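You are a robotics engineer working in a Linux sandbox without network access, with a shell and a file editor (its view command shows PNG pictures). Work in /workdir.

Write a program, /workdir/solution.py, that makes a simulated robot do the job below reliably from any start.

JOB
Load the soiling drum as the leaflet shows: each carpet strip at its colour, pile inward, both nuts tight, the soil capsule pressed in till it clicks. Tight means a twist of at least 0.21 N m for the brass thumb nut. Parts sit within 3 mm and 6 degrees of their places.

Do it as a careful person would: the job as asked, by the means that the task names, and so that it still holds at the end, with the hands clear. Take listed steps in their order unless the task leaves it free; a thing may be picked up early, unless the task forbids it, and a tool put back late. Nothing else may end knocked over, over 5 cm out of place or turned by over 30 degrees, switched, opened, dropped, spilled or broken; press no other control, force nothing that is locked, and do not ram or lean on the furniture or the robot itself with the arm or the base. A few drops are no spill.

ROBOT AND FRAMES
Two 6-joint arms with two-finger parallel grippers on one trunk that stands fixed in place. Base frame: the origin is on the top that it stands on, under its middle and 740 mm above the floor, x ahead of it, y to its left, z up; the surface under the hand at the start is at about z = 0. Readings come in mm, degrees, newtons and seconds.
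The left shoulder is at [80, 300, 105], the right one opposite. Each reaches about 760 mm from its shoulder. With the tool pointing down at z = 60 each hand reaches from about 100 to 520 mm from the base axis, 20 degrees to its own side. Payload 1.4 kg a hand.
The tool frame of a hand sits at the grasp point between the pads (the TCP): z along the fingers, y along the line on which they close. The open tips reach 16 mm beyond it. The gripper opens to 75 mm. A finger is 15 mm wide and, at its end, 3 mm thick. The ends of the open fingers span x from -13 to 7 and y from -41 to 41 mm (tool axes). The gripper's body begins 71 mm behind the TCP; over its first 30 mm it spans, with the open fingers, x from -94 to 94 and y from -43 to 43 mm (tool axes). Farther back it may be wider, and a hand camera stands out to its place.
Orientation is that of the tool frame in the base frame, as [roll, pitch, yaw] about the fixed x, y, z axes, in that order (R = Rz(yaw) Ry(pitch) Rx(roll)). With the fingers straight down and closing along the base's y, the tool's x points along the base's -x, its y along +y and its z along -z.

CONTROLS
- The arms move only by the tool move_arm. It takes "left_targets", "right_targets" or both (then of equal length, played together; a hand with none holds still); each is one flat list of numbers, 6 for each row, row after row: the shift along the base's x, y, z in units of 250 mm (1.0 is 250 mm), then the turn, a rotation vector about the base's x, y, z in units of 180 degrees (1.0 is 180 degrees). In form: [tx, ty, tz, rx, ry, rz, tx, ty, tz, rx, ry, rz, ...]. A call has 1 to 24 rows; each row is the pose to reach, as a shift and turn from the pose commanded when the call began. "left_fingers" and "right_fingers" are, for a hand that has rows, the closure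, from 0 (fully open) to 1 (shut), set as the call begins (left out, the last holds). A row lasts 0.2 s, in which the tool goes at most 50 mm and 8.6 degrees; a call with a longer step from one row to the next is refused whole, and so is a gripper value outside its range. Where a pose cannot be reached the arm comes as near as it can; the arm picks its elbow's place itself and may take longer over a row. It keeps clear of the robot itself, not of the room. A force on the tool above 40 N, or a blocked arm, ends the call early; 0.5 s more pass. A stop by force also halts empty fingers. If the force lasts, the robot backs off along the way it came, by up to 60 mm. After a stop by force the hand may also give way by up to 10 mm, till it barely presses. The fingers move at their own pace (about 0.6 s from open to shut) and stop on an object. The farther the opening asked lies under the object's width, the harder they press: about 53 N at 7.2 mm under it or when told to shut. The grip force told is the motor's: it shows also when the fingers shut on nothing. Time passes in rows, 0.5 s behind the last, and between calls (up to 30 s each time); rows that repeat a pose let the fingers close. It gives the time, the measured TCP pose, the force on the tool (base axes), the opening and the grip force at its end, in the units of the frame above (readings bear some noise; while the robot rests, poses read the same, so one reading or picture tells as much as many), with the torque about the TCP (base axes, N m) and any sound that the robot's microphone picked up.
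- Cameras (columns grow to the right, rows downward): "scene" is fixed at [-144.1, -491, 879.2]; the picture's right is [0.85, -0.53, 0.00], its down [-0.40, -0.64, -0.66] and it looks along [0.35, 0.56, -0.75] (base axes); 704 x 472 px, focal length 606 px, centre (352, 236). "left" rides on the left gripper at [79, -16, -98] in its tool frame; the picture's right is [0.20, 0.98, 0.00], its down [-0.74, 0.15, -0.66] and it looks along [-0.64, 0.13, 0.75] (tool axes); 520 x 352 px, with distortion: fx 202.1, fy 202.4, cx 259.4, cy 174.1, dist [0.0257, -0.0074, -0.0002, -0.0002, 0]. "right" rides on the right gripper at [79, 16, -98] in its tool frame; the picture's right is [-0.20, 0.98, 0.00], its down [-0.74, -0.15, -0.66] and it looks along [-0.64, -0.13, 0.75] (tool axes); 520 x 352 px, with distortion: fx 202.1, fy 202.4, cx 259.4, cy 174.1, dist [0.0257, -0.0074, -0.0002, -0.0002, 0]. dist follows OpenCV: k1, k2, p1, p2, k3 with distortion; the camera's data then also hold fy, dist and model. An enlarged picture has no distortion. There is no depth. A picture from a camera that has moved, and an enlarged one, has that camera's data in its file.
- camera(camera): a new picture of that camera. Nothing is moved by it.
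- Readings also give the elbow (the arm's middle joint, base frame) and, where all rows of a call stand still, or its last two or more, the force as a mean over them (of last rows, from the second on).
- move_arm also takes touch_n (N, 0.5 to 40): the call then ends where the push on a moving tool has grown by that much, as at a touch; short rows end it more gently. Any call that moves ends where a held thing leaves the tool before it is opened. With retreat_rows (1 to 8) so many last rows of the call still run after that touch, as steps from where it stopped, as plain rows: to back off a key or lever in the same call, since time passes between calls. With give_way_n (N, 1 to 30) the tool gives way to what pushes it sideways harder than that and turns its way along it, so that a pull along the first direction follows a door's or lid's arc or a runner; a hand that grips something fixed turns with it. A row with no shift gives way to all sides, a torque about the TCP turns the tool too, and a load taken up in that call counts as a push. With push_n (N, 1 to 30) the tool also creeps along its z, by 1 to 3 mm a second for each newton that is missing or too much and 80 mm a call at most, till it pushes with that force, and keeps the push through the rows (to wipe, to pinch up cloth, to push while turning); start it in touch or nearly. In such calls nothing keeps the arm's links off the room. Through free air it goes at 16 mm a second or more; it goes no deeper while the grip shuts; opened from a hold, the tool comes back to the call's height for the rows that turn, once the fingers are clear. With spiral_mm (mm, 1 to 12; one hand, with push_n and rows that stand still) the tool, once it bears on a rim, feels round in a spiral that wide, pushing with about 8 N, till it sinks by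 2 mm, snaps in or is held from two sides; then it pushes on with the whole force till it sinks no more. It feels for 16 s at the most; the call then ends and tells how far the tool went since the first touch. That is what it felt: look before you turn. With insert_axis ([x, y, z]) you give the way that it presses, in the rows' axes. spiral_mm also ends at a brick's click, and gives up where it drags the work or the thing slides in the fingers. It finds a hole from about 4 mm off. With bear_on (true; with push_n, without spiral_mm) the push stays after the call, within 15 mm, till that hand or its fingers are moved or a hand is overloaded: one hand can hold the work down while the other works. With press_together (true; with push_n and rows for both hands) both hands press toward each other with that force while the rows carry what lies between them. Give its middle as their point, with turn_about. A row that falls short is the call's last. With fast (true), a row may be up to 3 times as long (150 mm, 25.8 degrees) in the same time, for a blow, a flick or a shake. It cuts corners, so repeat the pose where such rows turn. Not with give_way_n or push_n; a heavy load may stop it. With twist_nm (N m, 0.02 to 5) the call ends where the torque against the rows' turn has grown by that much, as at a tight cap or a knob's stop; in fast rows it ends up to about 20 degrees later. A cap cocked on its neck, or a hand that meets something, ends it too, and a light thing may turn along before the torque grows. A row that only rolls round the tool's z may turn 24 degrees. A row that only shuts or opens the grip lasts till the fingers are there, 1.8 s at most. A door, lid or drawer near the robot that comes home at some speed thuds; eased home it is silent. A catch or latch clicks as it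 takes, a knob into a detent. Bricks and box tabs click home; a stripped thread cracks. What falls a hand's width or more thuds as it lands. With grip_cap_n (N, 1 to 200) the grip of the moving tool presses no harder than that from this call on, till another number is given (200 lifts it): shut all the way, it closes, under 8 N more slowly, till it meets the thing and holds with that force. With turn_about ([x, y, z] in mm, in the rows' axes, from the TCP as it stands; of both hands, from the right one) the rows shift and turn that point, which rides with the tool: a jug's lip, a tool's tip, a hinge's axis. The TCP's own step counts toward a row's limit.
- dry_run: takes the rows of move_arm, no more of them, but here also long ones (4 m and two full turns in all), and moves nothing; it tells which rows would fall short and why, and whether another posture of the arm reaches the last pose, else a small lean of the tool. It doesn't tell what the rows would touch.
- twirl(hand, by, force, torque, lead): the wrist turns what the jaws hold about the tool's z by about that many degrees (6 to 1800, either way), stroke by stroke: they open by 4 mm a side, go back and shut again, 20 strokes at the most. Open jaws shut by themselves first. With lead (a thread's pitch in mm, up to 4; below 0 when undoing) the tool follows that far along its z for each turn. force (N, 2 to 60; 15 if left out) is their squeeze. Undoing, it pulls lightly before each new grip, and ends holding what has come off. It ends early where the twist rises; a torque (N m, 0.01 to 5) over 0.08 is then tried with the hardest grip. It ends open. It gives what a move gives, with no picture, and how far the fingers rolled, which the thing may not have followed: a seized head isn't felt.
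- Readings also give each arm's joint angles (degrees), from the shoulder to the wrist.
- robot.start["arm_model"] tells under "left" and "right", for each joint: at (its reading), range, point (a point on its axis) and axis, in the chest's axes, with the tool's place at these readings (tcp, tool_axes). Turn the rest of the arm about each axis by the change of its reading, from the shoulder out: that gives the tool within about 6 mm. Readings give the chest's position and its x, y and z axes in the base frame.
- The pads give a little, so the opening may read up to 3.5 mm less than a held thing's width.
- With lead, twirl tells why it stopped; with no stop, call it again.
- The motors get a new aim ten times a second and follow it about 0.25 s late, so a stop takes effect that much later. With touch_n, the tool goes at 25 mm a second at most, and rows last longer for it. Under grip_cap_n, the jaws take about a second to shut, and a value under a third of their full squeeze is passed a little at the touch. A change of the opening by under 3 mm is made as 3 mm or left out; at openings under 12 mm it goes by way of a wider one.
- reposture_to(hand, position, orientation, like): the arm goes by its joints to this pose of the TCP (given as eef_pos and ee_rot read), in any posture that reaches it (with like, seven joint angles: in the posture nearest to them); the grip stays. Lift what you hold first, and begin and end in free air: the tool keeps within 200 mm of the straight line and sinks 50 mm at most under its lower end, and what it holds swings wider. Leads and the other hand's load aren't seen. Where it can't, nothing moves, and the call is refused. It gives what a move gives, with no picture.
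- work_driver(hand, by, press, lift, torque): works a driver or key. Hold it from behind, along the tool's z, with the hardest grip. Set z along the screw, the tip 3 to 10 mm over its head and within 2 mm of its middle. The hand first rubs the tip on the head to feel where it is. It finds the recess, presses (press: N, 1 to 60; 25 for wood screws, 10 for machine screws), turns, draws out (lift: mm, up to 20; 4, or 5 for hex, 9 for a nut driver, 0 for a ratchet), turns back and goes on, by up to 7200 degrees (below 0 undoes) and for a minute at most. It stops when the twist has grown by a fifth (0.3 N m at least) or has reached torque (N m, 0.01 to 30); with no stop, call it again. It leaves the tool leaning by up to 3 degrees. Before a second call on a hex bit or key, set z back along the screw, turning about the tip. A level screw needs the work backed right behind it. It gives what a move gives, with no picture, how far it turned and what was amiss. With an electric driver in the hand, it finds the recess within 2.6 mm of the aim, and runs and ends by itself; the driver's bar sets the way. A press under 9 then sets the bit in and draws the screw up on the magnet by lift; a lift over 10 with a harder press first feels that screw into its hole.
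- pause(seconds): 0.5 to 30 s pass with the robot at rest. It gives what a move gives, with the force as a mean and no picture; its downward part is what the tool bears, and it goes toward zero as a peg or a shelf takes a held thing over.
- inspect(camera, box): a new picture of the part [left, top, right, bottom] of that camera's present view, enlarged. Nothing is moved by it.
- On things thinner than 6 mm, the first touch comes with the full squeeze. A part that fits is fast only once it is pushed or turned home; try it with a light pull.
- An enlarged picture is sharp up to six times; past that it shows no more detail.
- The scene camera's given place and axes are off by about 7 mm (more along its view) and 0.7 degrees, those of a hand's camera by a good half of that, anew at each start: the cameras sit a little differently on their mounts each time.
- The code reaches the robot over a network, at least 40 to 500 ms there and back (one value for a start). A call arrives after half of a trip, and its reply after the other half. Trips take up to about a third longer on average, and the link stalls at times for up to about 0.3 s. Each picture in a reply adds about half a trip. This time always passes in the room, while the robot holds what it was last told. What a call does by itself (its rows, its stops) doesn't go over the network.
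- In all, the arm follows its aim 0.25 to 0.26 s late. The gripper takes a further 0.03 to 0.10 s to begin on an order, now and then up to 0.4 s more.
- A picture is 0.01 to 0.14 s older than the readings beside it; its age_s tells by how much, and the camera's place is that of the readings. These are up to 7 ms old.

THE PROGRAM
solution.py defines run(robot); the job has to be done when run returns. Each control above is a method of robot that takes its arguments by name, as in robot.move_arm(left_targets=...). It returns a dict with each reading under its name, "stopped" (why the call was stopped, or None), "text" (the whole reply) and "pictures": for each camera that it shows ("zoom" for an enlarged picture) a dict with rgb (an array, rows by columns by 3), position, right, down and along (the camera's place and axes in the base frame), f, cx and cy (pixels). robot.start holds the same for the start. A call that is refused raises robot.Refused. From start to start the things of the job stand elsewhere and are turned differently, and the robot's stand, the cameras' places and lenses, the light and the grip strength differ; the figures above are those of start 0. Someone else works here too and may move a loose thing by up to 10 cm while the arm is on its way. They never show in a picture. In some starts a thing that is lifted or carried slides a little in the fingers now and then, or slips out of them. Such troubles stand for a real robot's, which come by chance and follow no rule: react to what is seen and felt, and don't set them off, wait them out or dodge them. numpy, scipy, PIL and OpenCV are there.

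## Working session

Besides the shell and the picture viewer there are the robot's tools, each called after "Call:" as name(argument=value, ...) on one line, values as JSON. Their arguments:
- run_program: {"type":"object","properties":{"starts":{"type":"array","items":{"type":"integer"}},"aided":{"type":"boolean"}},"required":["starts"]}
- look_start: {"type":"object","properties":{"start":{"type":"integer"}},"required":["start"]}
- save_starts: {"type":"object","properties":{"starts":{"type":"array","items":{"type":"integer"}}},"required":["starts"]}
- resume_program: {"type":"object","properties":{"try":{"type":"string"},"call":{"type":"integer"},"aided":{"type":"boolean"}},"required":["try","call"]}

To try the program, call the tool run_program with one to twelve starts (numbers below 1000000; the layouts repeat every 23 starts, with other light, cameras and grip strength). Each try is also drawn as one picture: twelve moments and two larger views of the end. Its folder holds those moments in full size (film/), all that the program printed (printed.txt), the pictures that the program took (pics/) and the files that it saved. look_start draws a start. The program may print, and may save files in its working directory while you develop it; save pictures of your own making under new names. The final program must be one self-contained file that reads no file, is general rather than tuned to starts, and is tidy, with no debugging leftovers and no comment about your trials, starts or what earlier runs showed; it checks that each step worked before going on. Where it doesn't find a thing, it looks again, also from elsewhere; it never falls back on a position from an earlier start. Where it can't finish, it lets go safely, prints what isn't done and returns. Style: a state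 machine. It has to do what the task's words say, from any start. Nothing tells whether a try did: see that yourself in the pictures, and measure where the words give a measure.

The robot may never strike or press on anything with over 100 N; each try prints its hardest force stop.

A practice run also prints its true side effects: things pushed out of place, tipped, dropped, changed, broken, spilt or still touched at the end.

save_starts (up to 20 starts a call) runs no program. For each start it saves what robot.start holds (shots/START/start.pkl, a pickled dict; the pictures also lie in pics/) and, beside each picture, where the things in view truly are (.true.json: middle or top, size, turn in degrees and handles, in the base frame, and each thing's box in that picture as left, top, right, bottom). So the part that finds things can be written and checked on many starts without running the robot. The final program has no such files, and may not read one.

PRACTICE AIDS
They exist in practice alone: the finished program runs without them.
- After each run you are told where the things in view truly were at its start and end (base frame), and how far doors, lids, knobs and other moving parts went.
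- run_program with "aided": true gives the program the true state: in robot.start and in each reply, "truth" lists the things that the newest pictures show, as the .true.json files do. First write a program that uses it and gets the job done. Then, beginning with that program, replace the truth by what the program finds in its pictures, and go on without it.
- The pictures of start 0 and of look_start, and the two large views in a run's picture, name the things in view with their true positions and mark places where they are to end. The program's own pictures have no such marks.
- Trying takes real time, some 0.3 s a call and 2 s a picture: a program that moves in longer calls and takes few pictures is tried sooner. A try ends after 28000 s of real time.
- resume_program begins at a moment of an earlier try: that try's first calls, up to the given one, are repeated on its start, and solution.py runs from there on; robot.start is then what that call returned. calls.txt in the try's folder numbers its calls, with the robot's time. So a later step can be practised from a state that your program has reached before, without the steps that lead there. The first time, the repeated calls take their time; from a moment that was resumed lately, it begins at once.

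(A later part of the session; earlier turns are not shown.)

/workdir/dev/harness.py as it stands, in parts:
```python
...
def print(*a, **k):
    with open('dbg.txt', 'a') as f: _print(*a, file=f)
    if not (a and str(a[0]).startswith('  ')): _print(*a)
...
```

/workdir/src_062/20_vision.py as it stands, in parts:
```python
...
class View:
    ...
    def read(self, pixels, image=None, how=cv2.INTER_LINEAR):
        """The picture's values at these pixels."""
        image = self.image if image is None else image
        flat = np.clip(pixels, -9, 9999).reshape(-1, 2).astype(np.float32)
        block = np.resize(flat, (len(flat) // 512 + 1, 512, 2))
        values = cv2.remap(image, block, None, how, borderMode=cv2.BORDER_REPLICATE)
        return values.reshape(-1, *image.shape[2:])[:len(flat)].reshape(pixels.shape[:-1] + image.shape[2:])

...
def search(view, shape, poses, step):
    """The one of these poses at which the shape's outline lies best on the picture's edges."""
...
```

View /workdir/v/a.png

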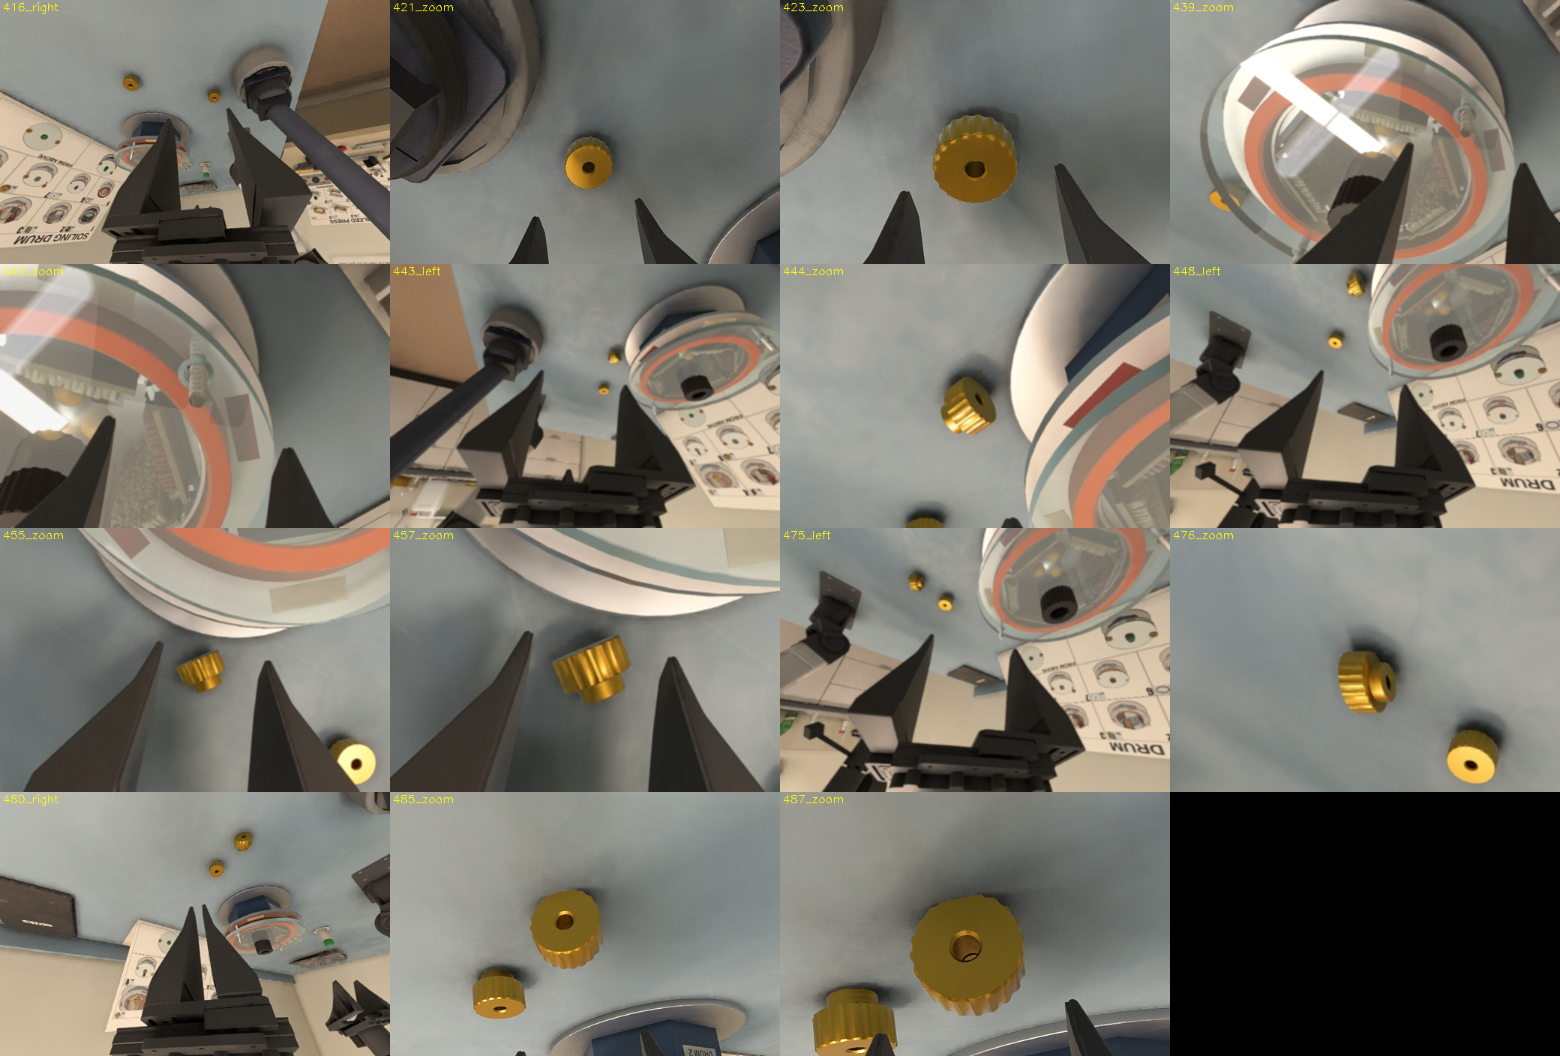

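```bash
cd /workdir && cat > dev/nuttab.py <<'EOF'
import glob,re,sys
for f in sorted(sum((glob.glob('runs/%s_*/dbg.txt'%b) for b in sys.argv[1:]),[])):
    L=open(f).read().split('\n'); part=None; out=[]
    for l in L:
        m=re.search(r'== (\w+) (.*)',l)
        if m: part=m[2]
        if not part or 'nut' not in part: continue
        if 'DROP' in l: out.append('\n      DROP')
        m=re.search(r'\[(\d+) \d+s\] grasp (\w+) (\w+) \[\s*(\S+)\s+(\S+).*\] (\S+) (\S+)',l)
        if m: out.append('%s:%s%s(%.0f,%.0f h%.0f l%.0f)'%(m[1],m[2][0],'*' if m[3]=='True' else '',*map(float,m.group(4,5,6,7))))
        if 'TRUTH' in l: out.append('T'+'/'.join(re.findall(r"'brass t', \[[^\]]*\], \S+, (\d+)",l)))
        if l.startswith('thumb nut') and 'dropped' not in l and 'not in its place' not in l: out.append('!'+l.split(': ')[1][:26])
        if 'leant' in l: out.append('!leant')
        if 'GIVEN' in l or 'Not done' in l: out.append('GIVEUP')
    s=' '.join(out)
    print(f[5:17]); [print('  ',x.strip()) for x in s.split('\n') if '*' in x or '!' in x]
EOF
python3 dev/nuttab.py 058 059 060 | cut -c1-420; sed -n '/^def is_bare/,/^def /p;/^def blobs/,/^def /p;/^def merged/,/^def /p' src/*.py
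```

```text
058_start401
058_start419
   76:r*(94,8 h60 l0) T0/0 104:l(167,-67 h-75 l8) T0/0
058_start420
058_start428
   DROP 108:r*(149,-58 h38 l38) T90/0 !it slipped out of the hand 147:l(227,-65 h-34 l8) T57/0
   DROP 172:r*(212,-33 h-14 l38) T90/103 201:l(199,-113 h-70 l8) T0/103
058_start431
058_start432
   DROP 155:r*(97,18 h-30 l0) T0/0 181:l(149,-99 h-78 l8) T0/0
059_start420
059_start428
059_start443
   DROP 121:l*(240,-27 h-127 l24) T0/90 150:r*(207,-106 h19 l38) T0/90 177:l(241,-173 h-71 l16) T0/0
059_start444
059_start445
059_start446
   DROP !it cannot be gripped where T90/0 !it cannot be gripped where T90/0 !it cannot be gripped where T90/0 !it cannot be gripped where T90/0 !it cannot be gripped where T90/0 !it cannot be gripped where T90/0 GIVEUP
059_start447
   DROP 85:l*(194,-40 h24 l38) T90/0 119:r*(131,66 h-1 l38) T90/0 153:r*(181,-27 h-15 l24) T90/0 183:l(229,-136 h-69 l8) T0/0
059_start448
060_start449
060_start450
   DROP 405:l(196,-54 h-70 l8) T57/0 530:l*(218,10 h-147 l36) T57/0 559:r*(178,-53 h-15 l24) T57/0 587:l(134,-108 h-80 l8) T0/0
   DROP 671:r*(310,-436 h-85 l36) T90/0 700:l(212,-212 h-74 l24) T0/0
060_start451
   347:r*(86,8 h-30 l0) T0/0 374:l(140,-57 h-76 l8) T0/0
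060_start452
060_start453
060_start454
060_start455
   420:r*(103,12 h-30 l0) T0/0 446:l(153,-104 h-78 l8) T0/0
   DROP 658:l*(251,-11 h-120 l36) T0/166 !it is no longer where it w !it cannot be gripped where T0/166 781:l*(252,-11 h-119 l36) T0/166 !it is no longer where it w !it cannot be gripped where T0/166 903:l*(251,-11 h-119 l36) T0/166 !it is no longer where it w !it cannot be gripped where T0/166 GIVEUP
060_start456
060_start457
060_start458
   DROP 409:l(155,-35 h-75 l8) T0/57 517:r*(209,-289 h-57 l24) T0/57 546:l(201,-208 h-75 l16) T0/0
060_start459
   DROP 391:r*(172,-24 h48 l38) T90/0 418:l(153,-111 h-77 l8) T0/0 527:l(229,-53 h-64 l8) T0/0
   DROP 583:r*(278,-90 h90 l38) T180/0 614:r*(222,-62 h154 l38) T90/0 !leant !leant 646:r*(224,-49 h71 l24) T90/0 672:l*(231,-110 h-59 l38) T90/0 699:l(194,-79 h-70 l8) T0/0
060_start460
   DROP 395:l(132,-96 h-109 l8) T0/0 507:l(192,-68 h-69 l8) T0/0 !it is no longer where it w 521:l(270,-49 h-28 l8) T0/0
def merged(mask, pixels):
    return cv2.morphologyEx(mask.astype(np.uint8), cv2.MORPH_CLOSE, np.ones((pixels, pixels), np.uint8))


def blobs(view, mask, z, least, most):
def blobs(view, mask, z, least, most):
    """The mask's patches as points at the height z, those with a face between least and most mm2."""
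    count, labels, stats, middles = cv2.connectedComponentsWithStats(mask.astype(np.uint8))
    found = []
    for i in range(1, count):
        middle = view.on_level(middles[i], z)[0]
        face = stats[i, cv2.CC_STAT_AREA] / view.scale(middle) ** 2
        if least < face < most and stats[i, cv2.CC_STAT_AREA] > 8 and on_bench(middle):
            found.append(view.on_level(np.argwhere(labels == i)[:, ::-1], z))
    return found


def is_bare(view, point, radius):
def is_bare(view, point, radius):
    """Whether the view shows nothing but the plain top round this point."""
    pixels = view.project(point + np.vstack([spokes(36) * r for r in np.arange(2, radius, 4)]))
    detail = cv2.GaussianBlur(view.image, (0, 0), 1.5) - cv2.GaussianBlur(view.image, (0, 0), 5)
    return view.inside(pixels).all() and np.abs(view.read(pixels, detail)).max() < 9


def on_bench(point):
```

```bash
cd /workdir && cmp solution.py final_062.py && echo same; diff -rq src src_062; wc -l solution.py; python3 dev/lint.py solution.py; ls runs | tail -15
```

```text
same
2427 solution.py
unused local spots 1409 {'view'}
2427 lines
060_start459
060_start460
061_start454
062_start210
062_start211
062_start212
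062_start213
062_start214
062_start215
062_start216
062_start217
062_start218
062_start219
062_start220
062_start221
```

```bash
cd /workdir && cat src/56_fasten.py
```

```text
class RoundPart(LoosePart):
    """A part with a wide head on a narrow foot. If it has toppled, it is stood up again at a free place."""

    head = foot = (0.0, 0.0, 0.0)
    head_widths = (0, 0)
    tips = ()
    leans = (0, 0)
    unsteady = (0, 0)
    turn = 180
    opening = 46.0

    @property
    def widths(self):
        """In a cramped place the head may be gripped askew, by its rims."""
        return self.head_widths[0], self.head_widths[1] + 6 * self.cramped

    def middle(self, T):
        """The middle of the head of the part at T."""
        return apply(T, UP * (self.head[1] + self.head[2]) / 2)

    def lowest(self, T):
        rims = [spokes(36) * radius + UP * z for radius, *ends in (self.head, self.foot) for z in ends]
        return apply(T, np.vstack(rims))[:, 2].min()

    def extent(self, T, margin):
        return super().extent(pose(self.middle(T)), margin)

    def match_toppled(self, view, guess, reach, tip, yaw):
        """The fit of the part tipped over toward yaw, its head on the line of sight to that of the guess."""
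        rest = pose(-self.middle(ry(tip)) * (1, 1, 0) - UP * self.lowest(ry(tip))) @ ry(tip)

        def shape(eye):
            eye = apply(inv(rest), eye)
            return placed(rest, np.vstack([self.shape(eye), foot_shape(eye, self.head, self.foot)]))

        x, y, _ = view.on_level(view.project(self.middle(guess)), self.middle(rest)[2])[0]
        start = search(view, shape, around(at(x, y) @ rz(yaw), 2, reach, reach), 2)
        fit = Fit([(view, shape)], start, (5, 5, 1.2, 0.5, 1, 10), (3.5, 2.2, 1.5, 1, 0.7))
        fit.T = fit.T @ rest
        return fit

    def match(self, view, guess, reach, turn):
        """At first sight each way of resting is tried. A toppled one has to fit well."""
        if tip_of(guess) > 30:
            tip = min(self.tips, key=lambda tip: abs(tip - tip_of(guess)))
            return self.match_toppled(view, guess, reach, tip, bearing(guess[:3, 1]) - 90)
        standing = super().match(view, guess, reach, 0)
        ways = [(tip, yaw) for tip in self.tips for yaw in range(0, 2 * turn, 15 if tip < 180 else 360)]
        fits = [self.match_toppled(view, guess, 12, tip, yaw) for tip, yaw in ways]
        dbg('ways', round(standing.share, 2), {t: round(max([f.share for f, w in zip(fits, ways) if w[0] == t] or [0]), 2) for t in self.tips})
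        return max([standing, *(fit for fit in fits if fit.share > 0.6)], key=lambda fit: fit.share)

    def best_lean(self, grasp):
        """The hand's lean that brings the part nearest to upright with this grasp, and the tip that is left."""
        lean = np.clip(np.degrees(np.arctan2(-grasp[2, 0], -grasp[2, 2])), *self.leans)
        return lean, tip_of(pinch((0, 0, 0), 0, lean) @ inv(grasp))

    def across(self, yaws):
        """Grasps across the head. Those that let the part be set down most nearly upright come first."""
        middle = np.maximum(self.middle(self.lying), (-np.inf, -np.inf, 12.5))
        grasps = [pinch(middle, bearing(self.lying[:3, 1]) + yaw, lean, 9)
                  for lean, yaw in grid((0, 12, 24, 38, -12, -24, -36), yaws)]
        for T in sorted(grasps, key=lambda T: round(self.best_lean(inv(self.lying) @ T)[1])):
            for arm in (self.bench.right, self.bench.left):
                yield arm, T

    def rough_grasps(self):
        return self.across(range(0, 360, 15) if tilt_of(self.lying) < 30 else (-90, 90))

    def last_grasps(self):
        return self.across(grid((-90, 90), (-16, 16, -32, 32)).sum(1))

    def set_downs(self, point):
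        """As nearly upright as can be. What would fall back is laid across the arm's line for a better grasp."""
        lean, tip = self.best_lean(self.grasp)
        if self.unsteady[0] < tip < self.unsteady[1]:
            lean = np.degrees(np.arcsin(-(self.lying @ self.grasp)[2, 0]))
        for roll in (0, 45, -45, 90, -90) if tip < 20 else (90, -90, 70, -70):
            T = pinch(point, self.arm.azimuth(point) + roll, lean, 9)
            yield at(z=-self.lowest(T @ inv(self.grasp))) @ T


class Nut(RoundPart):
    head_widths = (23, 30)
    shape = staticmethod(nut_shape)
    size = 20.0
    head, foot = (NUT_R, KNURL_Z, NUT_HEIGHT), (HUB_R, 0.0, KNURL_Z)
    tips = (54, 90, 180)
    leans = (-36, 38)
    SEAT_Z = LID_Z + 8
    SWING, KNURL_PLAY = 110.0, 25.0
    RUNNING_GRIP, SNUG, TIGHT = 15.0, 0.1, 0.3

    def __init__(self, bench, first=None):
        super().__init__(bench, bench.left)
        self.name = "thumb nut %d" % (2 if first else 1)
        self.way = -1 if first else 1
        self.first = first
        self.stud = bench.drum @ at(0, self.way * STUD_R)
        self.foot_z = None

    def spots(self, view):
        """Yellow patches, then pale ones, as the brass may glare."""
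        masks = [merged(colour_mask(view, "yellow", saturation), 3) for saturation in (0.4, 0.2)]
        return [spot for mask in masks for spot in middles(blobs(view, mask, NUT_HEIGHT / 2, 300, 1300))]

    def grasps(self):
        arm, middle = self.bench.left, self.middle(self.lying)
        if tip_of(self.lying) < 30:
            for lean, roll in grid((8, 0, 16, 24, 32, 40), (0, 30, -30, 60, -60, 90, -90)):
                yield arm, pinch(middle, arm.azimuth(middle) + roll, lean, 8)

    def sight_stud(self):
        self.bench.sight_drum(self.arm)
        stud = self.bench.drum @ at(0, self.way * STUD_R)
        view = self.arm.look(apply(stud, grid((-15, 15), (-15, 15), (LID_Z, STUD_TOP + 10))))
        start = search(view, stud_tip_shape, around(stud, 0.5, 4, 4), 0.5)
        fit = Fit([(view, stud_tip_shape)], start, (2, 2, 0.01, 0.01, 0.01, 0.01), (1, 0.6, 0.4), contrast=5)
        dbg('stud', P6(inv(stud) @ fit.T)[:2], round(fit.share, 2))
        self.stud = fit.T if fit.share > 0.5 else stud

    def measure(self):
        """See how the nut sits in the fingers."""
        guess = self.carried
        view = self.arm.look(apply(guess, grid((-22, 22), (-22, 22), (0, 25))))
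        start = search(view, nut_shape, self.slid(6, 8), 1.0)
        fit = Fit([(view, nut_shape)], guess, (2, 2, 2, 3, 3, 0.1), (1.5, 1, 0.5), start, 5)
        dbg('held', P6(inv(guess) @ fit.T), round(fit.share, 2), self.arm.width)
        if fit.share < 0.4:
            raise Trouble("it is not seen in the hand")
        self.held = inv(self.arm.tool) @ fit.T

    def over(self, z):
        """The tool pose that has the nut's foot at the height z on the stud's axis."""
        foot = apply(self.stud, UP * z)
        yaw = self.arm.azimuth(foot) - 30 * self.way
        nut = pose(foot) @ rz(yaw - bearing(-inv(self.held)[:3, 0]))
        return self.arm.eased(nut @ inv(self.held), foot, 1.0)

    def place(self):
        arm = self.arm
        arm.rise(self.carry_z)
        arm.travel(self.over(STUD_TOP + 28))
        self.sight_stud()
        self.measure()
        self.insert(STUD_TOP, 10)
        self.measure()
        dbg('now', P6(inv(self.stud) @ self.carried))
        if self.carried[2, 3] > STUD_TOP - 4 or norm(gap(self.stud, self.carried)[:2]) > 5:
            raise Trouble("it does not go onto its stud")
        arm.lower(self.over(self.SEAT_Z + 5), 3)
        self.let_go(10)

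    def grip_pose(self, roll, rise=0.0):
        """The fingers round the knurl, turned by roll from straight ahead, and as upright as the wrist allows."""
        middle = apply(self.stud, UP * (self.SEAT_Z + 15 + rise))
        return self.arm.eased(pinch(middle, self.arm.azimuth(middle), 0, 8), middle, 1.5) @ rz(-roll)

    def check(self):
        arm = self.arm = self.bench.left
        self.bench.take_over(arm)
        arm.rise()
        arm.travel(self.grip_pose(-30 * self.way, 38))
        arm.grip(self.opening)
        self.bench.sight_drum(arm)
        guess = self.bench.drum @ at(0, self.way * STUD_R, self.SEAT_Z + 4)
        view = arm.look(apply(guess, grid((-25, 25), (-25, 25), (-5, 35))))
        start = search(view, nut_shape, around(guess, 1, 4, 4, 10), 1.0)
        fit = Fit([(view, nut_shape)], guess, (1.5, 1.5, 10, 2, 2, 0.1), (1.5, 1, 0.7), start, 5)
        dbg('nut', P6(inv(guess) @ fit.T) + (0, 0, 106, 0, 0, 0), round(fit.share, 2))
        if fit.share < 0.4 or norm(gap(guess, fit.T)[:2]) > 8:
            return False
        self.stud, self.foot_z = at(*fit.T[:2, 3], self.stud[2, 3]), fit.T[2, 3]
        return True

    def take_hold(self, force):
        """Open, turn back as far as the wrist goes, and shut round the knurl."""
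        arm = self.arm
        target = self.grip_pose(self.SWING)
        if arm.tool[2, 3] > target[2, 3] + 15:
            arm.settle(self.grip_pose(-30 * self.way), 2, 2)
        arm.grip(37)
        arm.roll((bearing(-arm.tool[:3, 0]) - bearing(-target[:3, 0]) - 30) % 360 - 330)
        arm.settle(target, 1.2, 2)
        dbg('hold', gap(target, arm.tool), tilt_of(arm.tool))
        if not self.widths[0] < arm.grip(0, force) < self.widths[1]:
            raise Trouble("the grip missed")

    def run_down(self):
        """Spin the nut with a light grip till it is snug."""
        for stroke in range(12):
            self.take_hold(self.RUNNING_GRIP)
            if stroke < 2:
                self.arm.shift(-UP * 3)
            self.arm.roll(2 * self.SWING, twist_nm=self.SNUG)
            dbg('stroke', P6(inv(self.stud) @ self.arm.tool)[:3], self.bench.reply['left_torque'])
            if self.bench.reply["stopped"]:
                break

    def tighten(self, stops):
        """Twist the nut with a hard grip till it has stood the full twist so many times in a row."""
        arm, count = self.arm, 0
        for _ in range(10):
            self.take_hold(200.0)
            turned = arm.roll(66, 3, twist_nm=self.TIGHT)
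            dbg('tighten', self.name, turned, self.bench.reply['left_torque'], (self.bench.reply['stopped'] or '')[:50])
            count = count + 1 if "torque" in (self.bench.reply["stopped"] or "") else 0
            if count >= stops and turned < self.KNURL_PLAY:
                break
        else:
            raise Trouble("it does not get tight")
        arm.grip(self.opening)
        arm.lift(30)
        if not self.check() or self.foot_z > self.SEAT_Z + 3.5:
            raise Trouble("it is not down on the lid")

    def secure(self):
        """The second nut presses the seal and may slacken the first, so that one is tried again."""
        self.run_down()
        self.tighten(2)
        self.bench.landmarks[self.way] = at(0, self.way * STUD_R, self.SEAT_Z), nut_shape
        if self.first:
            if not self.first.check():
                raise Trouble("the first nut is not on its stud")
            self.first.tighten(1)


class Capsule(RoundPart):
    name = "soil capsule"
    head_widths = (21, 27)
    stands_alone = False
    carry_z = 215.0
    shape = staticmethod(head_shape)
    size = 22.0
    level = HOLDER_Z
    head, foot = (HEAD_R, -HEAD_HEIGHT, 0.0), (SHANK_R, -CAPSULE_LENGTH, -HEAD_HEIGHT)
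    tips = (84, 90, 180)
    leans = (-48, 56)
    unsteady = (3, 80)
    MOUTH_Z = LID_Z + 34
    HOME_Z = MOUTH_Z + HEAD_HEIGHT
    MOST_FORCE = 28.0

    def __init__(self, bench):
        super().__init__(bench, bench.left)
        self.bore = None
        self.top = None

    def spots(self, view):
        return middles(blobs(view, colour_mask(view, "green", 0.4, 25), HOLDER_Z - HEAD_HEIGHT / 2, 300, 1300))

    def grasps(self):
        arm, middle = self.bench.left, self.middle(self.lying)
        if tip_of(self.lying) < 30:
            for lean, roll in grid((14, 22, 30), (0, 30, -30, 60, -60)):
                yield arm, pinch(middle + UP * 1.5, arm.azimuth(middle) + roll, lean, 10)

    def draw_out(self):
        super().draw_out()
        self.level = CAPSULE_LENGTH

    def pick(self):
        super().pick()
        if self.level == HOLDER_Z and tip_of(self.lying) < 30:
            self.bench.holder = self.lying[:3, 3]
        self.arm.lift(40)

    def measure(self):
        """See how the capsule sits in the fingers."""
        guess = self.carried
        view = self.arm.look(apply(guess, grid((-25, 25), (-25, 25), (8, -68))))
        start = search(view, capsule_shape, self.slid(6, 12), 1.0)
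        fit = Fit([(view, capsule_shape)], guess, (2, 2, 2, 3, 3, 0.1), (1.5, 1, 0.5), start, 5)
        dbg('held', P6(inv(guess) @ fit.T), round(fit.share, 2), self.arm.width)
        if fit.share < 0.4:
            raise Trouble("it is not seen in the hand")
        self.held = inv(self.arm.tool) @ fit.T

    def over(self, z):
        """The tool pose that has the capsule's foot at the height z on the bore's axis."""
        foot = apply(self.bore, UP * z)
        capsule = pose(foot + UP * CAPSULE_LENGTH) @ rz(self.arm.azimuth(foot) - bearing(-inv(self.held)[:3, 0]))
        return self.arm.eased(capsule @ inv(self.held), foot, 1.0)

    def sight_bore(self):
        self.bench.sight_drum(self.arm)
        lid = self.bench.drum @ at(z=LID_Z)
        view = self.arm.look(apply(lid, grid((-30, 30), (-30, 30), (0, 40))))
        fit = Fit([(view, knob_shape)], lid, (1.5, 1.5, 0.05, 0.1, 0.1, 0.1), (2, 1, 0.5))
        dbg('bore', P6(inv(lid) @ fit.T), fit.share)
        self.bore = (fit.T if fit.share > 0.4 else lid) @ at(z=-LID_Z)

    def place(self):
        arm = self.arm
        self.bore = self.bench.drum
        arm.rise(self.carry_z)
        arm.travel(self.over(self.MOUTH_Z + 18))
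        self.sight_bore()
        self.measure()
        if not self.insert(self.MOUTH_Z, 13):
            raise Trouble("it does not enter the bore")
        arm.lower(self.over(self.MOUTH_Z - 21), 3, 6)
        dbg('in', P6(inv(self.bore) @ self.carried), arm.force)
        self.let_go(16)
        arm.lift(30)

    def sight_head(self):
        """See where the capsule's top is. True if it stands in the bore."""
        guess = self.bore @ at(z=self.HOME_Z + 14)
        view = self.arm.look(apply(guess, grid((-25, 25), (-25, 25), (-40, 22))))
        start = search(view, head_shape, around(guess, 1, 3, 3, 18), 1.0)
        fit = Fit([(view, head_shape)], guess, (2, 2, 20, 3, 3, 0.1), (1.5, 1, 0.8), start, 5)
        dbg('capsule', P6(inv(self.bore) @ fit.T), round(fit.share, 2))
        if fit.share < 0.35 or norm(gap(guess, fit.T)[:2]) > 6:
            return False
        self.top = fit.T[:3, 3]
        return True

    def edge_at(self, point):
        """The tool pose that has the lowest edge of the leaning fingertips at this point."""
        return self.arm.eased(pinch(point, self.arm.azimuth(point), 0, FINGERTIP) @ at(-5.5), point, 2.0)

    def check(self):
        arm = self.arm = self.bench.left
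        self.bench.take_over(arm)
        self.bore = self.bench.drum if self.bore is None else self.bore
        arm.rise(200)
        arm.travel(self.edge_at(apply(self.bore, UP * (self.HOME_Z + 42))))
        arm.grip(self.opening)
        self.bench.sight_drum(arm)
        return self.sight_head()

    def secure(self):
        """Press on the middle of the head with the shut fingers till it clicks. Pressed aside, it would jam."""
        arm = self.arm
        arm.grip(0, 20.0)
        for within in (1.5, 0.8):
            arm.settle(self.edge_at(self.top + UP * 4), within, 3)
            self.sight_head()
        arm.glide(self.edge_at(self.top - UP * 4), 4)
        pushed = 0
        while not self.bench.reply.get("heard") and arm.force[2] < self.MOST_FORCE and pushed < 80:
            pushed += 5
            if not arm.push(-UP * 5):
                break
            dbg(apply(inv(self.bore) @ arm.tool, (5.5, 0, FINGERTIP)), arm.force, tilt_of(arm.tool))
        clicked = self.bench.reply.get("heard")
        arm.push(UP * (pushed + 10))
        if not self.check() or self.top[2] > self.HOME_Z + (3 if clicked else 1.5):
            raise Trouble("it is not pressed home")
```

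```bash
cd /workdir && cat src/60_job.py
```

```text
# ---------------------------------------------------------------- the state machine

class Job:
    """Each state is a method that does its step and names the next state."""

    TRIES = 8
    WAY_OUT = {"give_up": "release", "release": "leave", "leave": "end"}

    def __init__(self, robot):
        self.bench = Bench(robot)
        self.parts = None
        self.failures = 0
        self.falls = 0
        self.state = "wake"

    @property
    def part(self):
        return self.parts[0]

    def note(self, trouble):
        print("%s, %s: %s" % (self.part.name if self.parts else "bench", self.state, trouble))
        self.failures += 1

    def step(self):
        snap(self, self.state)
        dbg('==', self.state, self.part.name if self.parts else '')
        try:
            self.state = getattr(self, self.state)()
        except (Trouble, ValueError) as trouble:
            self.note(trouble)
            self.state = self.WAY_OUT.get(self.state, "recover" if self.failures < self.TRIES else "give_up")

    def wake(self):
        bench = self.bench
        for arm in (bench.left, bench.right):
            bench.park(arm)
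        for arm in (bench.left, bench.right):
            bench.find_fingers(arm)
        return "survey"

    def survey(self):
        bench = self.bench
        bench.find_drum()
        bench.find_studs(bench.calibrate(bench.left))
        bench.take_over(bench.right)
        bench.calibrate(bench.right)
        bench.find_mast()
        strips = [Strip(bench, colour, i) for colour in ("cream", "red") for i in range(3)]
        nut = Nut(bench)
        self.parts = [*strips, Tumbler(bench, bench.left, bench.right), Ring(bench, bench.left),
                      Lid(bench, bench.right), nut, Nut(bench, nut), Capsule(bench)]
        return "find"

    def find(self):
        self.part.find()
        return "draw_out" if self.part.cramped else "pick"

    def find_fallen(self):
        """A strip that has toppled is a step of its own, which ends with the strip in the left hand."""
        self.part.fallen = False
        strip = FallenStrip(self.part)
        strip.find()
        self.parts.insert(0, strip)
        self.falls, self.failures = self.falls + 1, 0
        return "draw_out" if strip.cramped else "pick"

    def draw_out(self):
        self.part.draw_out()
        self.failures += 1
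        return "find"

    def pick(self):
        self.part.pick()
        return "place"

    def place(self):
        self.part.place()
        return "check"

    def check(self):
        if self.part.check():
            return "secure"
        self.note("it is not in its place")
        return "mend" if self.failures < self.TRIES else "give_up"

    def mend(self):
        return "check" if self.part.mend() else "find"

    def secure(self):
        self.part.secure()
        self.parts.pop(0)
        self.failures = 0
        if not self.parts:
            print("The drum is loaded")
            return "leave"
        return "place" if self.part.in_hand() else "find"

    def recover(self):
        """Get clear, and go on from where the part now is."""
        if self.parts is None:
            return "wake"
        part = self.part
        if part.fallen and self.falls < self.TRIES:
            return "find_fallen"
        self.bench.call("pause", seconds=0.5)
        if not part.in_hand():
            part.let_go()
        part.arm.lift(30)
        if part.in_hand() and (part.cramped or part.stands_alone and self.failures % 2 == 0):
            part.put_back()
            return "find"
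        return "place" if part.in_hand() else "find" if part.picked_at is None else "check"

    def give_up(self):
        names = dict.fromkeys(part.name for part in self.parts) if self.parts else ["the whole job"]
        print("Not done:", ", ".join(names))
        if self.parts and self.part.in_hand():
            self.part.put_back()
        return "release" if self.parts else "leave"

    def release(self):
        """What could not be put back is set down on whatever is under it."""
        arm = self.part.arm
        if self.part.in_hand():
            with contextlib.suppress(Trouble):
                arm.lower(arm.raised(arm.tool, FINGERTIP + 4))
        self.part.let_go()
        return "leave"

    def leave(self):
        for arm in (self.bench.left, self.bench.right):
            self.bench.park(arm)
        return "end"


def run(robot):
    job = Job(robot)
    while job.state != "end":
        job.step()
```

```bash
cd /workdir && sed -n 1,260p src/54_loose.py
```

```text
class LoosePart(Part):
    """A part that lies anywhere on the top, and may be moved while the hand is on its way."""

    stands_alone = True
    shape = None
    size = 0.0
    level = 0.0
    turn = 0
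    spread = (5, 5, 1.2, 0.5, 0.5, 5)
    opening = FULL_OPENING
    force = 200.0
    seen = None

    def __init__(self, bench, *arms):
        super().__init__(bench, arms[0])
        self.arms = arms
        self.tried = []
        self.grasp = None

    def spots(self, view):
        """Places in this view where the part may be."""
        raise NotImplementedError

    def grasps(self):
        """Arms and tool poses that grip the part where it lies, the better ones first."""
        raise NotImplementedError

    def rough_grasps(self):
        """Those that will do to draw the part out of a cramped place."""
        return ()

    def last_grasps(self):
        """Those that are worth a try where there is no other."""
        return ()

    def extent(self, T, margin):
        return apply(T, grid(*[(-self.size - margin, self.size + margin)] * 2, (0,)))

    def match(self, view, guess, reach, turn):
        step, yaws = max(1.5, reach / 12), span(turn, 8)
        guess = at(z=self.level - guess[2, 3]) @ guess
        start = search(view, self.shape, around(guess, step, reach, reach, 2 * (self.spread[2] // 2), yaws), step)
        return Fit([(view, self.shape)], start, self.spread, (3.5, 2.2, 1.5, 1, 0.7))

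    def fit(self, view, guess, reach, turn):
        """The part's pose, if it lies within this reach and turn of the guess."""
        fit = self.match(view, guess, reach, turn)
        dbg('fit', self.name, P6(fit.T), P6(inv(guess) @ fit.T)[:3], fit.hits, round(fit.share, 2))
        return fit.T if fit.share > 0.42 and fit.hits > 24 else None

    def spot_in(self, arm, view):
        """The part's pose, if it is at one of the likely places of this view."""
        seen = [self.bench.drum[:3, 3]]
        for spot in self.spots(view):
            fresh = norm(spot[:2] - seen[0][:2]) > FLANGE_R and norm(np.array(seen) - spot, axis=1).min() > 12
            if fresh and len(seen) < 5:
                seen.append(spot)
                guess = at(spot[0], spot[1], self.level)
                found = self.fit(arm.look(self.extent(guess, 30)), guess, 20, self.turn)
                if found is not None:
                    return found
        return None

    def find(self):
        self.picked_at = None
        for arm in dict.fromkeys([*self.arms, self.bench.left, self.bench.right]):
            self.bench.take_over(arm)
            arm.rise()
            arm.grip(FULL_OPENING)
            for view in self.bench.scan(arm, None if self.lying is None else self.lying[:3, 3]):
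                found = self.spot_in(arm, view)
                if found is not None:
                    self.lying = upright(found) if tip_of(found) < 6 else found
                    return self.choose_grasp()
        raise Trouble("it is not found")

    def best_of(self, grasps):
        """The first untried grasp with room enough round it, else the one with the most."""
        best, room = None, 0.0
        for arm, T in grasps:
            clearance = min(12.0, self.bench.clearance(arm, T, self.opening))
            fresh = all(other is not arm or norm(gap(T, tried)) > 5 for other, tried in self.tried)
            if fresh and clearance > room and arm.comes_down_to(T):
                self.bench.take_over(arm)
                if arm.keeps_clear(T):
                    best, room = (arm, T), clearance
        return best

    def choose_grasp(self):
        best = self.best_of(self.grasps())
        self.cramped = best is None
        best = best or self.best_of(self.rough_grasps()) or self.best_of(self.last_grasps())
        self.tried = [] if best is None else self.tried + [best]
        if best is None:
            raise Trouble("it cannot be gripped where it lies")
        self.arm, self.grasp = best[0], inv(self.lying) @ best[1]
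        dbg('grasp', self.arm.side, self.cramped, P6(best[1])[:3], bearing(-best[1][:3, 0]), tilt_of(best[1]))

    def pick(self):
        arm = self.arm
        self.bench.take_over(arm)
        arm.rise()
        arm.travel(arm.raised(self.lying @ self.grasp, SAFE_Z))
        arm.grip(self.opening)
        for height, reach in ((55, 30), (25, 8)):
            arm.travel(arm.eased(at(z=height) @ self.lying @ self.grasp), stride=20)
            found = self.fit(arm.look(self.extent(self.lying, reach + 8)), self.lying, reach, 0)
            if found is None:
                raise Trouble("it is no longer where it was")
            self.lying = found
        self.take(self.grasp, self.force)
        arm.lift(18)

    def set_downs(self, point):
        """Tool poses that set the gripped part down at this point."""
        yield at(*point[:2], self.level) @ rz(self.arm.azimuth(point) - bearing(-self.grasp[:3, 0])) @ self.grasp

    def free_place(self):
        """A bare place with room round it, which both arms reach, as a pose for the tool that grips the part."""
        bench, arm = self.bench, self.arm
        middle = (bench.left.foot + bench.right.foot) / 2
        keep_off = [(bench.drum[:3, 3], FLANGE_R + 55), (middle, 75), (bench.left.foot, 140), (bench.right.foot, 140)]

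        def room(point):
            return min(norm((point - other)[:2]) - radius for other, radius in keep_off)

        points = [middle + (x, y, 0) for x, y in grid(np.arange(60, 200, 20), span(220, 20))]
        points = sorted((p for p in points if room(p) > 0),
                        key=lambda p: (-min(room(p), 35), norm(p - self.lying[:3, 3])))
        for view in bench.scan(arm, points[0]):
            for point in (p for p in points if norm(p - view.eye) < 400 and is_bare(view, p * (1, 1, 0), 48)):
                for T in self.set_downs(point):
                    if bench.clearance(arm, T, self.opening) > 5 and arm.comes_down_to(T) and arm.keeps_clear(T):
                        return T
        raise Trouble("there is no free place to draw it to")

    def draw_out(self):
        place = self.free_place()
        dbg('place', P6(place)[:3])
        self.pick()
        self.picked_at = place
        self.put_back()
        self.lying = upright(place @ inv(self.grasp))


def middles(patches):
    return [patch.mean(0) for patch in sorted(patches, key=len, reverse=True)]


class FallenStrip(LoosePart):
    """A strip that lies on a face. The left hand lays it out, the right one holds it up for the left."""

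    widths = (34, 54)
    size = 48.0
    turn = 90
    opening = 68.0
    force = 18.0
    carry_z = SAFE_Z
    pile_up = False

    def __init__(self, strip):
        super().__init__(strip.bench, strip.bench.left, strip.bench.right)
        self.name, self.strip, self.lying = strip.name, strip, strip.lying

    @property
    def level(self):
        return 1.5 if self.pile_up else 9.5

    def shape(self, eye):
        return flat_strip_shape(eye, self.strip.colour if self.pile_up else "back")

    def spots(self, view):
        mask = (warm_mask(view) & ~colour_mask(view, "orange", 0.7)).astype(np.uint8)
        for T in self.bench.standing.values():
            corners = view.project(apply(T, grid((-5, 13), (-28, 28), (-70, 3))))
            cv2.fillConvexPoly(mask, cv2.convexHull(corners.astype(np.int32)), 0)
        mask = cv2.morphologyEx(mask, cv2.MORPH_OPEN, np.ones((9, 9), np.uint8))
        return middles(blobs(view, mask, self.level, 700, 7000))

    def fit(self, view, guess, reach, turn):
        """It may lie on the top or on the rack's dividers, or lean a little."""
        tints, ray = view.tints(0.2), view.eye - guess[:3, 3]
        guesses = [pose(ray * z / ray[2]) @ guess for z in ((0, 14, 28) if turn else (0,))]
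        poses = np.concatenate([around(T, 5, reach, reach, 0, span(turn, 9)) for T in guesses])
        for _ in range(2):
            start = search(tints, self.shape, poses, 5)
            self.pile_up = speckle(view, start) > 0.06
        start = search(tints, self.shape, around(start, 2.5, 5, 5, 10, span(6, 3), span(10, 10), span(14, 7)), 2.5)
        fit = Fit([(tints, self.shape)], start, (5, 5, 8, 8, 8, 5), (4, 2.5, 1.5, 1), contrast=5)
        dbg('fit', self.name, P6(fit.T), tilt_of(fit.T), fit.hits, round(fit.share, 2), speckle(view, start))
        if fit.share < 0.72 or fit.hits < 22 or tilt_of(fit.T) > 30:
            return None
        if tilt_of(fit.T) > 10:
            return fit.T
        z = self.level + DIVIDER_Z * (fit.T[2, 3] > self.level + DIVIDER_Z / 2)
        return pose(view.on_level(view.project(fit.T[:3, 3]), z)[0]) @ rz(bearing(fit.T[:3, 0]))

    def across(self, end, along, lean):
        """The grasp by the long edges, the fingertips just under the backing but over the dividers."""
        floor = (DIVIDER_Z + 3) * (self.lying[2, 3] > DIVIDER_Z)
        return self.lying @ rz(end) @ pinch((along, 0, max(-4.5, floor - self.lying[2, 3])), 0, lean, FINGERTIP)

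    def grasps(self):
        if self.lying[2, 3] < 15 and tilt_of(self.lying) < 6:
            for lean, end in grid((8, 16), (0, 180)):
                yield self.bench.right, self.across(end, -12, lean)

    def rough_grasps(self):
        for lean, along, end in grid((8, 0, 16, -10, 26, -20, 36), (-12, -28, 4, 20), (0, 180)):
            yield self.bench.left, self.across(end, along, lean)

    def hand_over(self):
        """The left hand takes the held strip by its upper end."""
        strip, arm = self.strip, self.strip.arm
        guess = self.carried @ rz(180 * (self.held[0, 0] > 0)) @ at(x=43) @ ry(90) @ rz(180 * self.pile_up)
        arm.travel(arm.raised(guess @ at(z=45) @ strip.grasp, 240))
        arm.grip(44)
        arm.travel(guess @ at(z=45) @ strip.grasp, stride=20)
        view = arm.look(apply(guess, grid((-20, 25), (-40, 40), (-100, 15)))).tints(0.4)
        start = search(view, strip_edge_shape, around(guess, 2, 12, 8, 10, (0,), (0,), span(6, 2)), 2)
        fit = Fit([(view, strip_edge_shape)], guess, (8, 4, 5, 2, 4, 2), (3, 2, 1, 0.5), start, 4)
        dbg('offered', P6(inv(guess) @ fit.T), fit.hits, round(fit.share, 2))
        if fit.share < 0.4:
            raise Trouble("it is not seen in the right hand")
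        strip.lying, in_rack = fit.T, strip.picked_at
        strip.take(strip.grasp)
        strip.picked_at = in_rack

    def place(self):
        arm, left = self.arm, self.bench.left
        arm.rise()
        arm.travel(pinch((arm.foot + left.foot) / 2 + (110, 0, 120), arm.azimuth(left.foot) + 15, 68, 0))
        try:
            self.hand_over()
        except Trouble:
            self.strip.let_go(20)
            left.lift(50)
            self.bench.park(left)
            raise
        self.let_go(16)
        arm.shift(-70 * arm.tool[:3, 2])

    def check(self):
        self.bench.park(self.arm)
        return self.strip.in_hand()


class Tumbler(LoosePart):
    name = "tumbler"
    widths = (34, 48)
    shape = staticmethod(tumbler_shape)
    size = 30.0
    turn = 56
    opening = 62.0
    LEAN = 23.0
    LOWEST_HAND_Z = 51.0

    def spots(self, view):
        return middles(blobs(view, merged(colour_mask(view, "yellow", 0.5), 9), TUMBLER_Z, 750, 3500))
```

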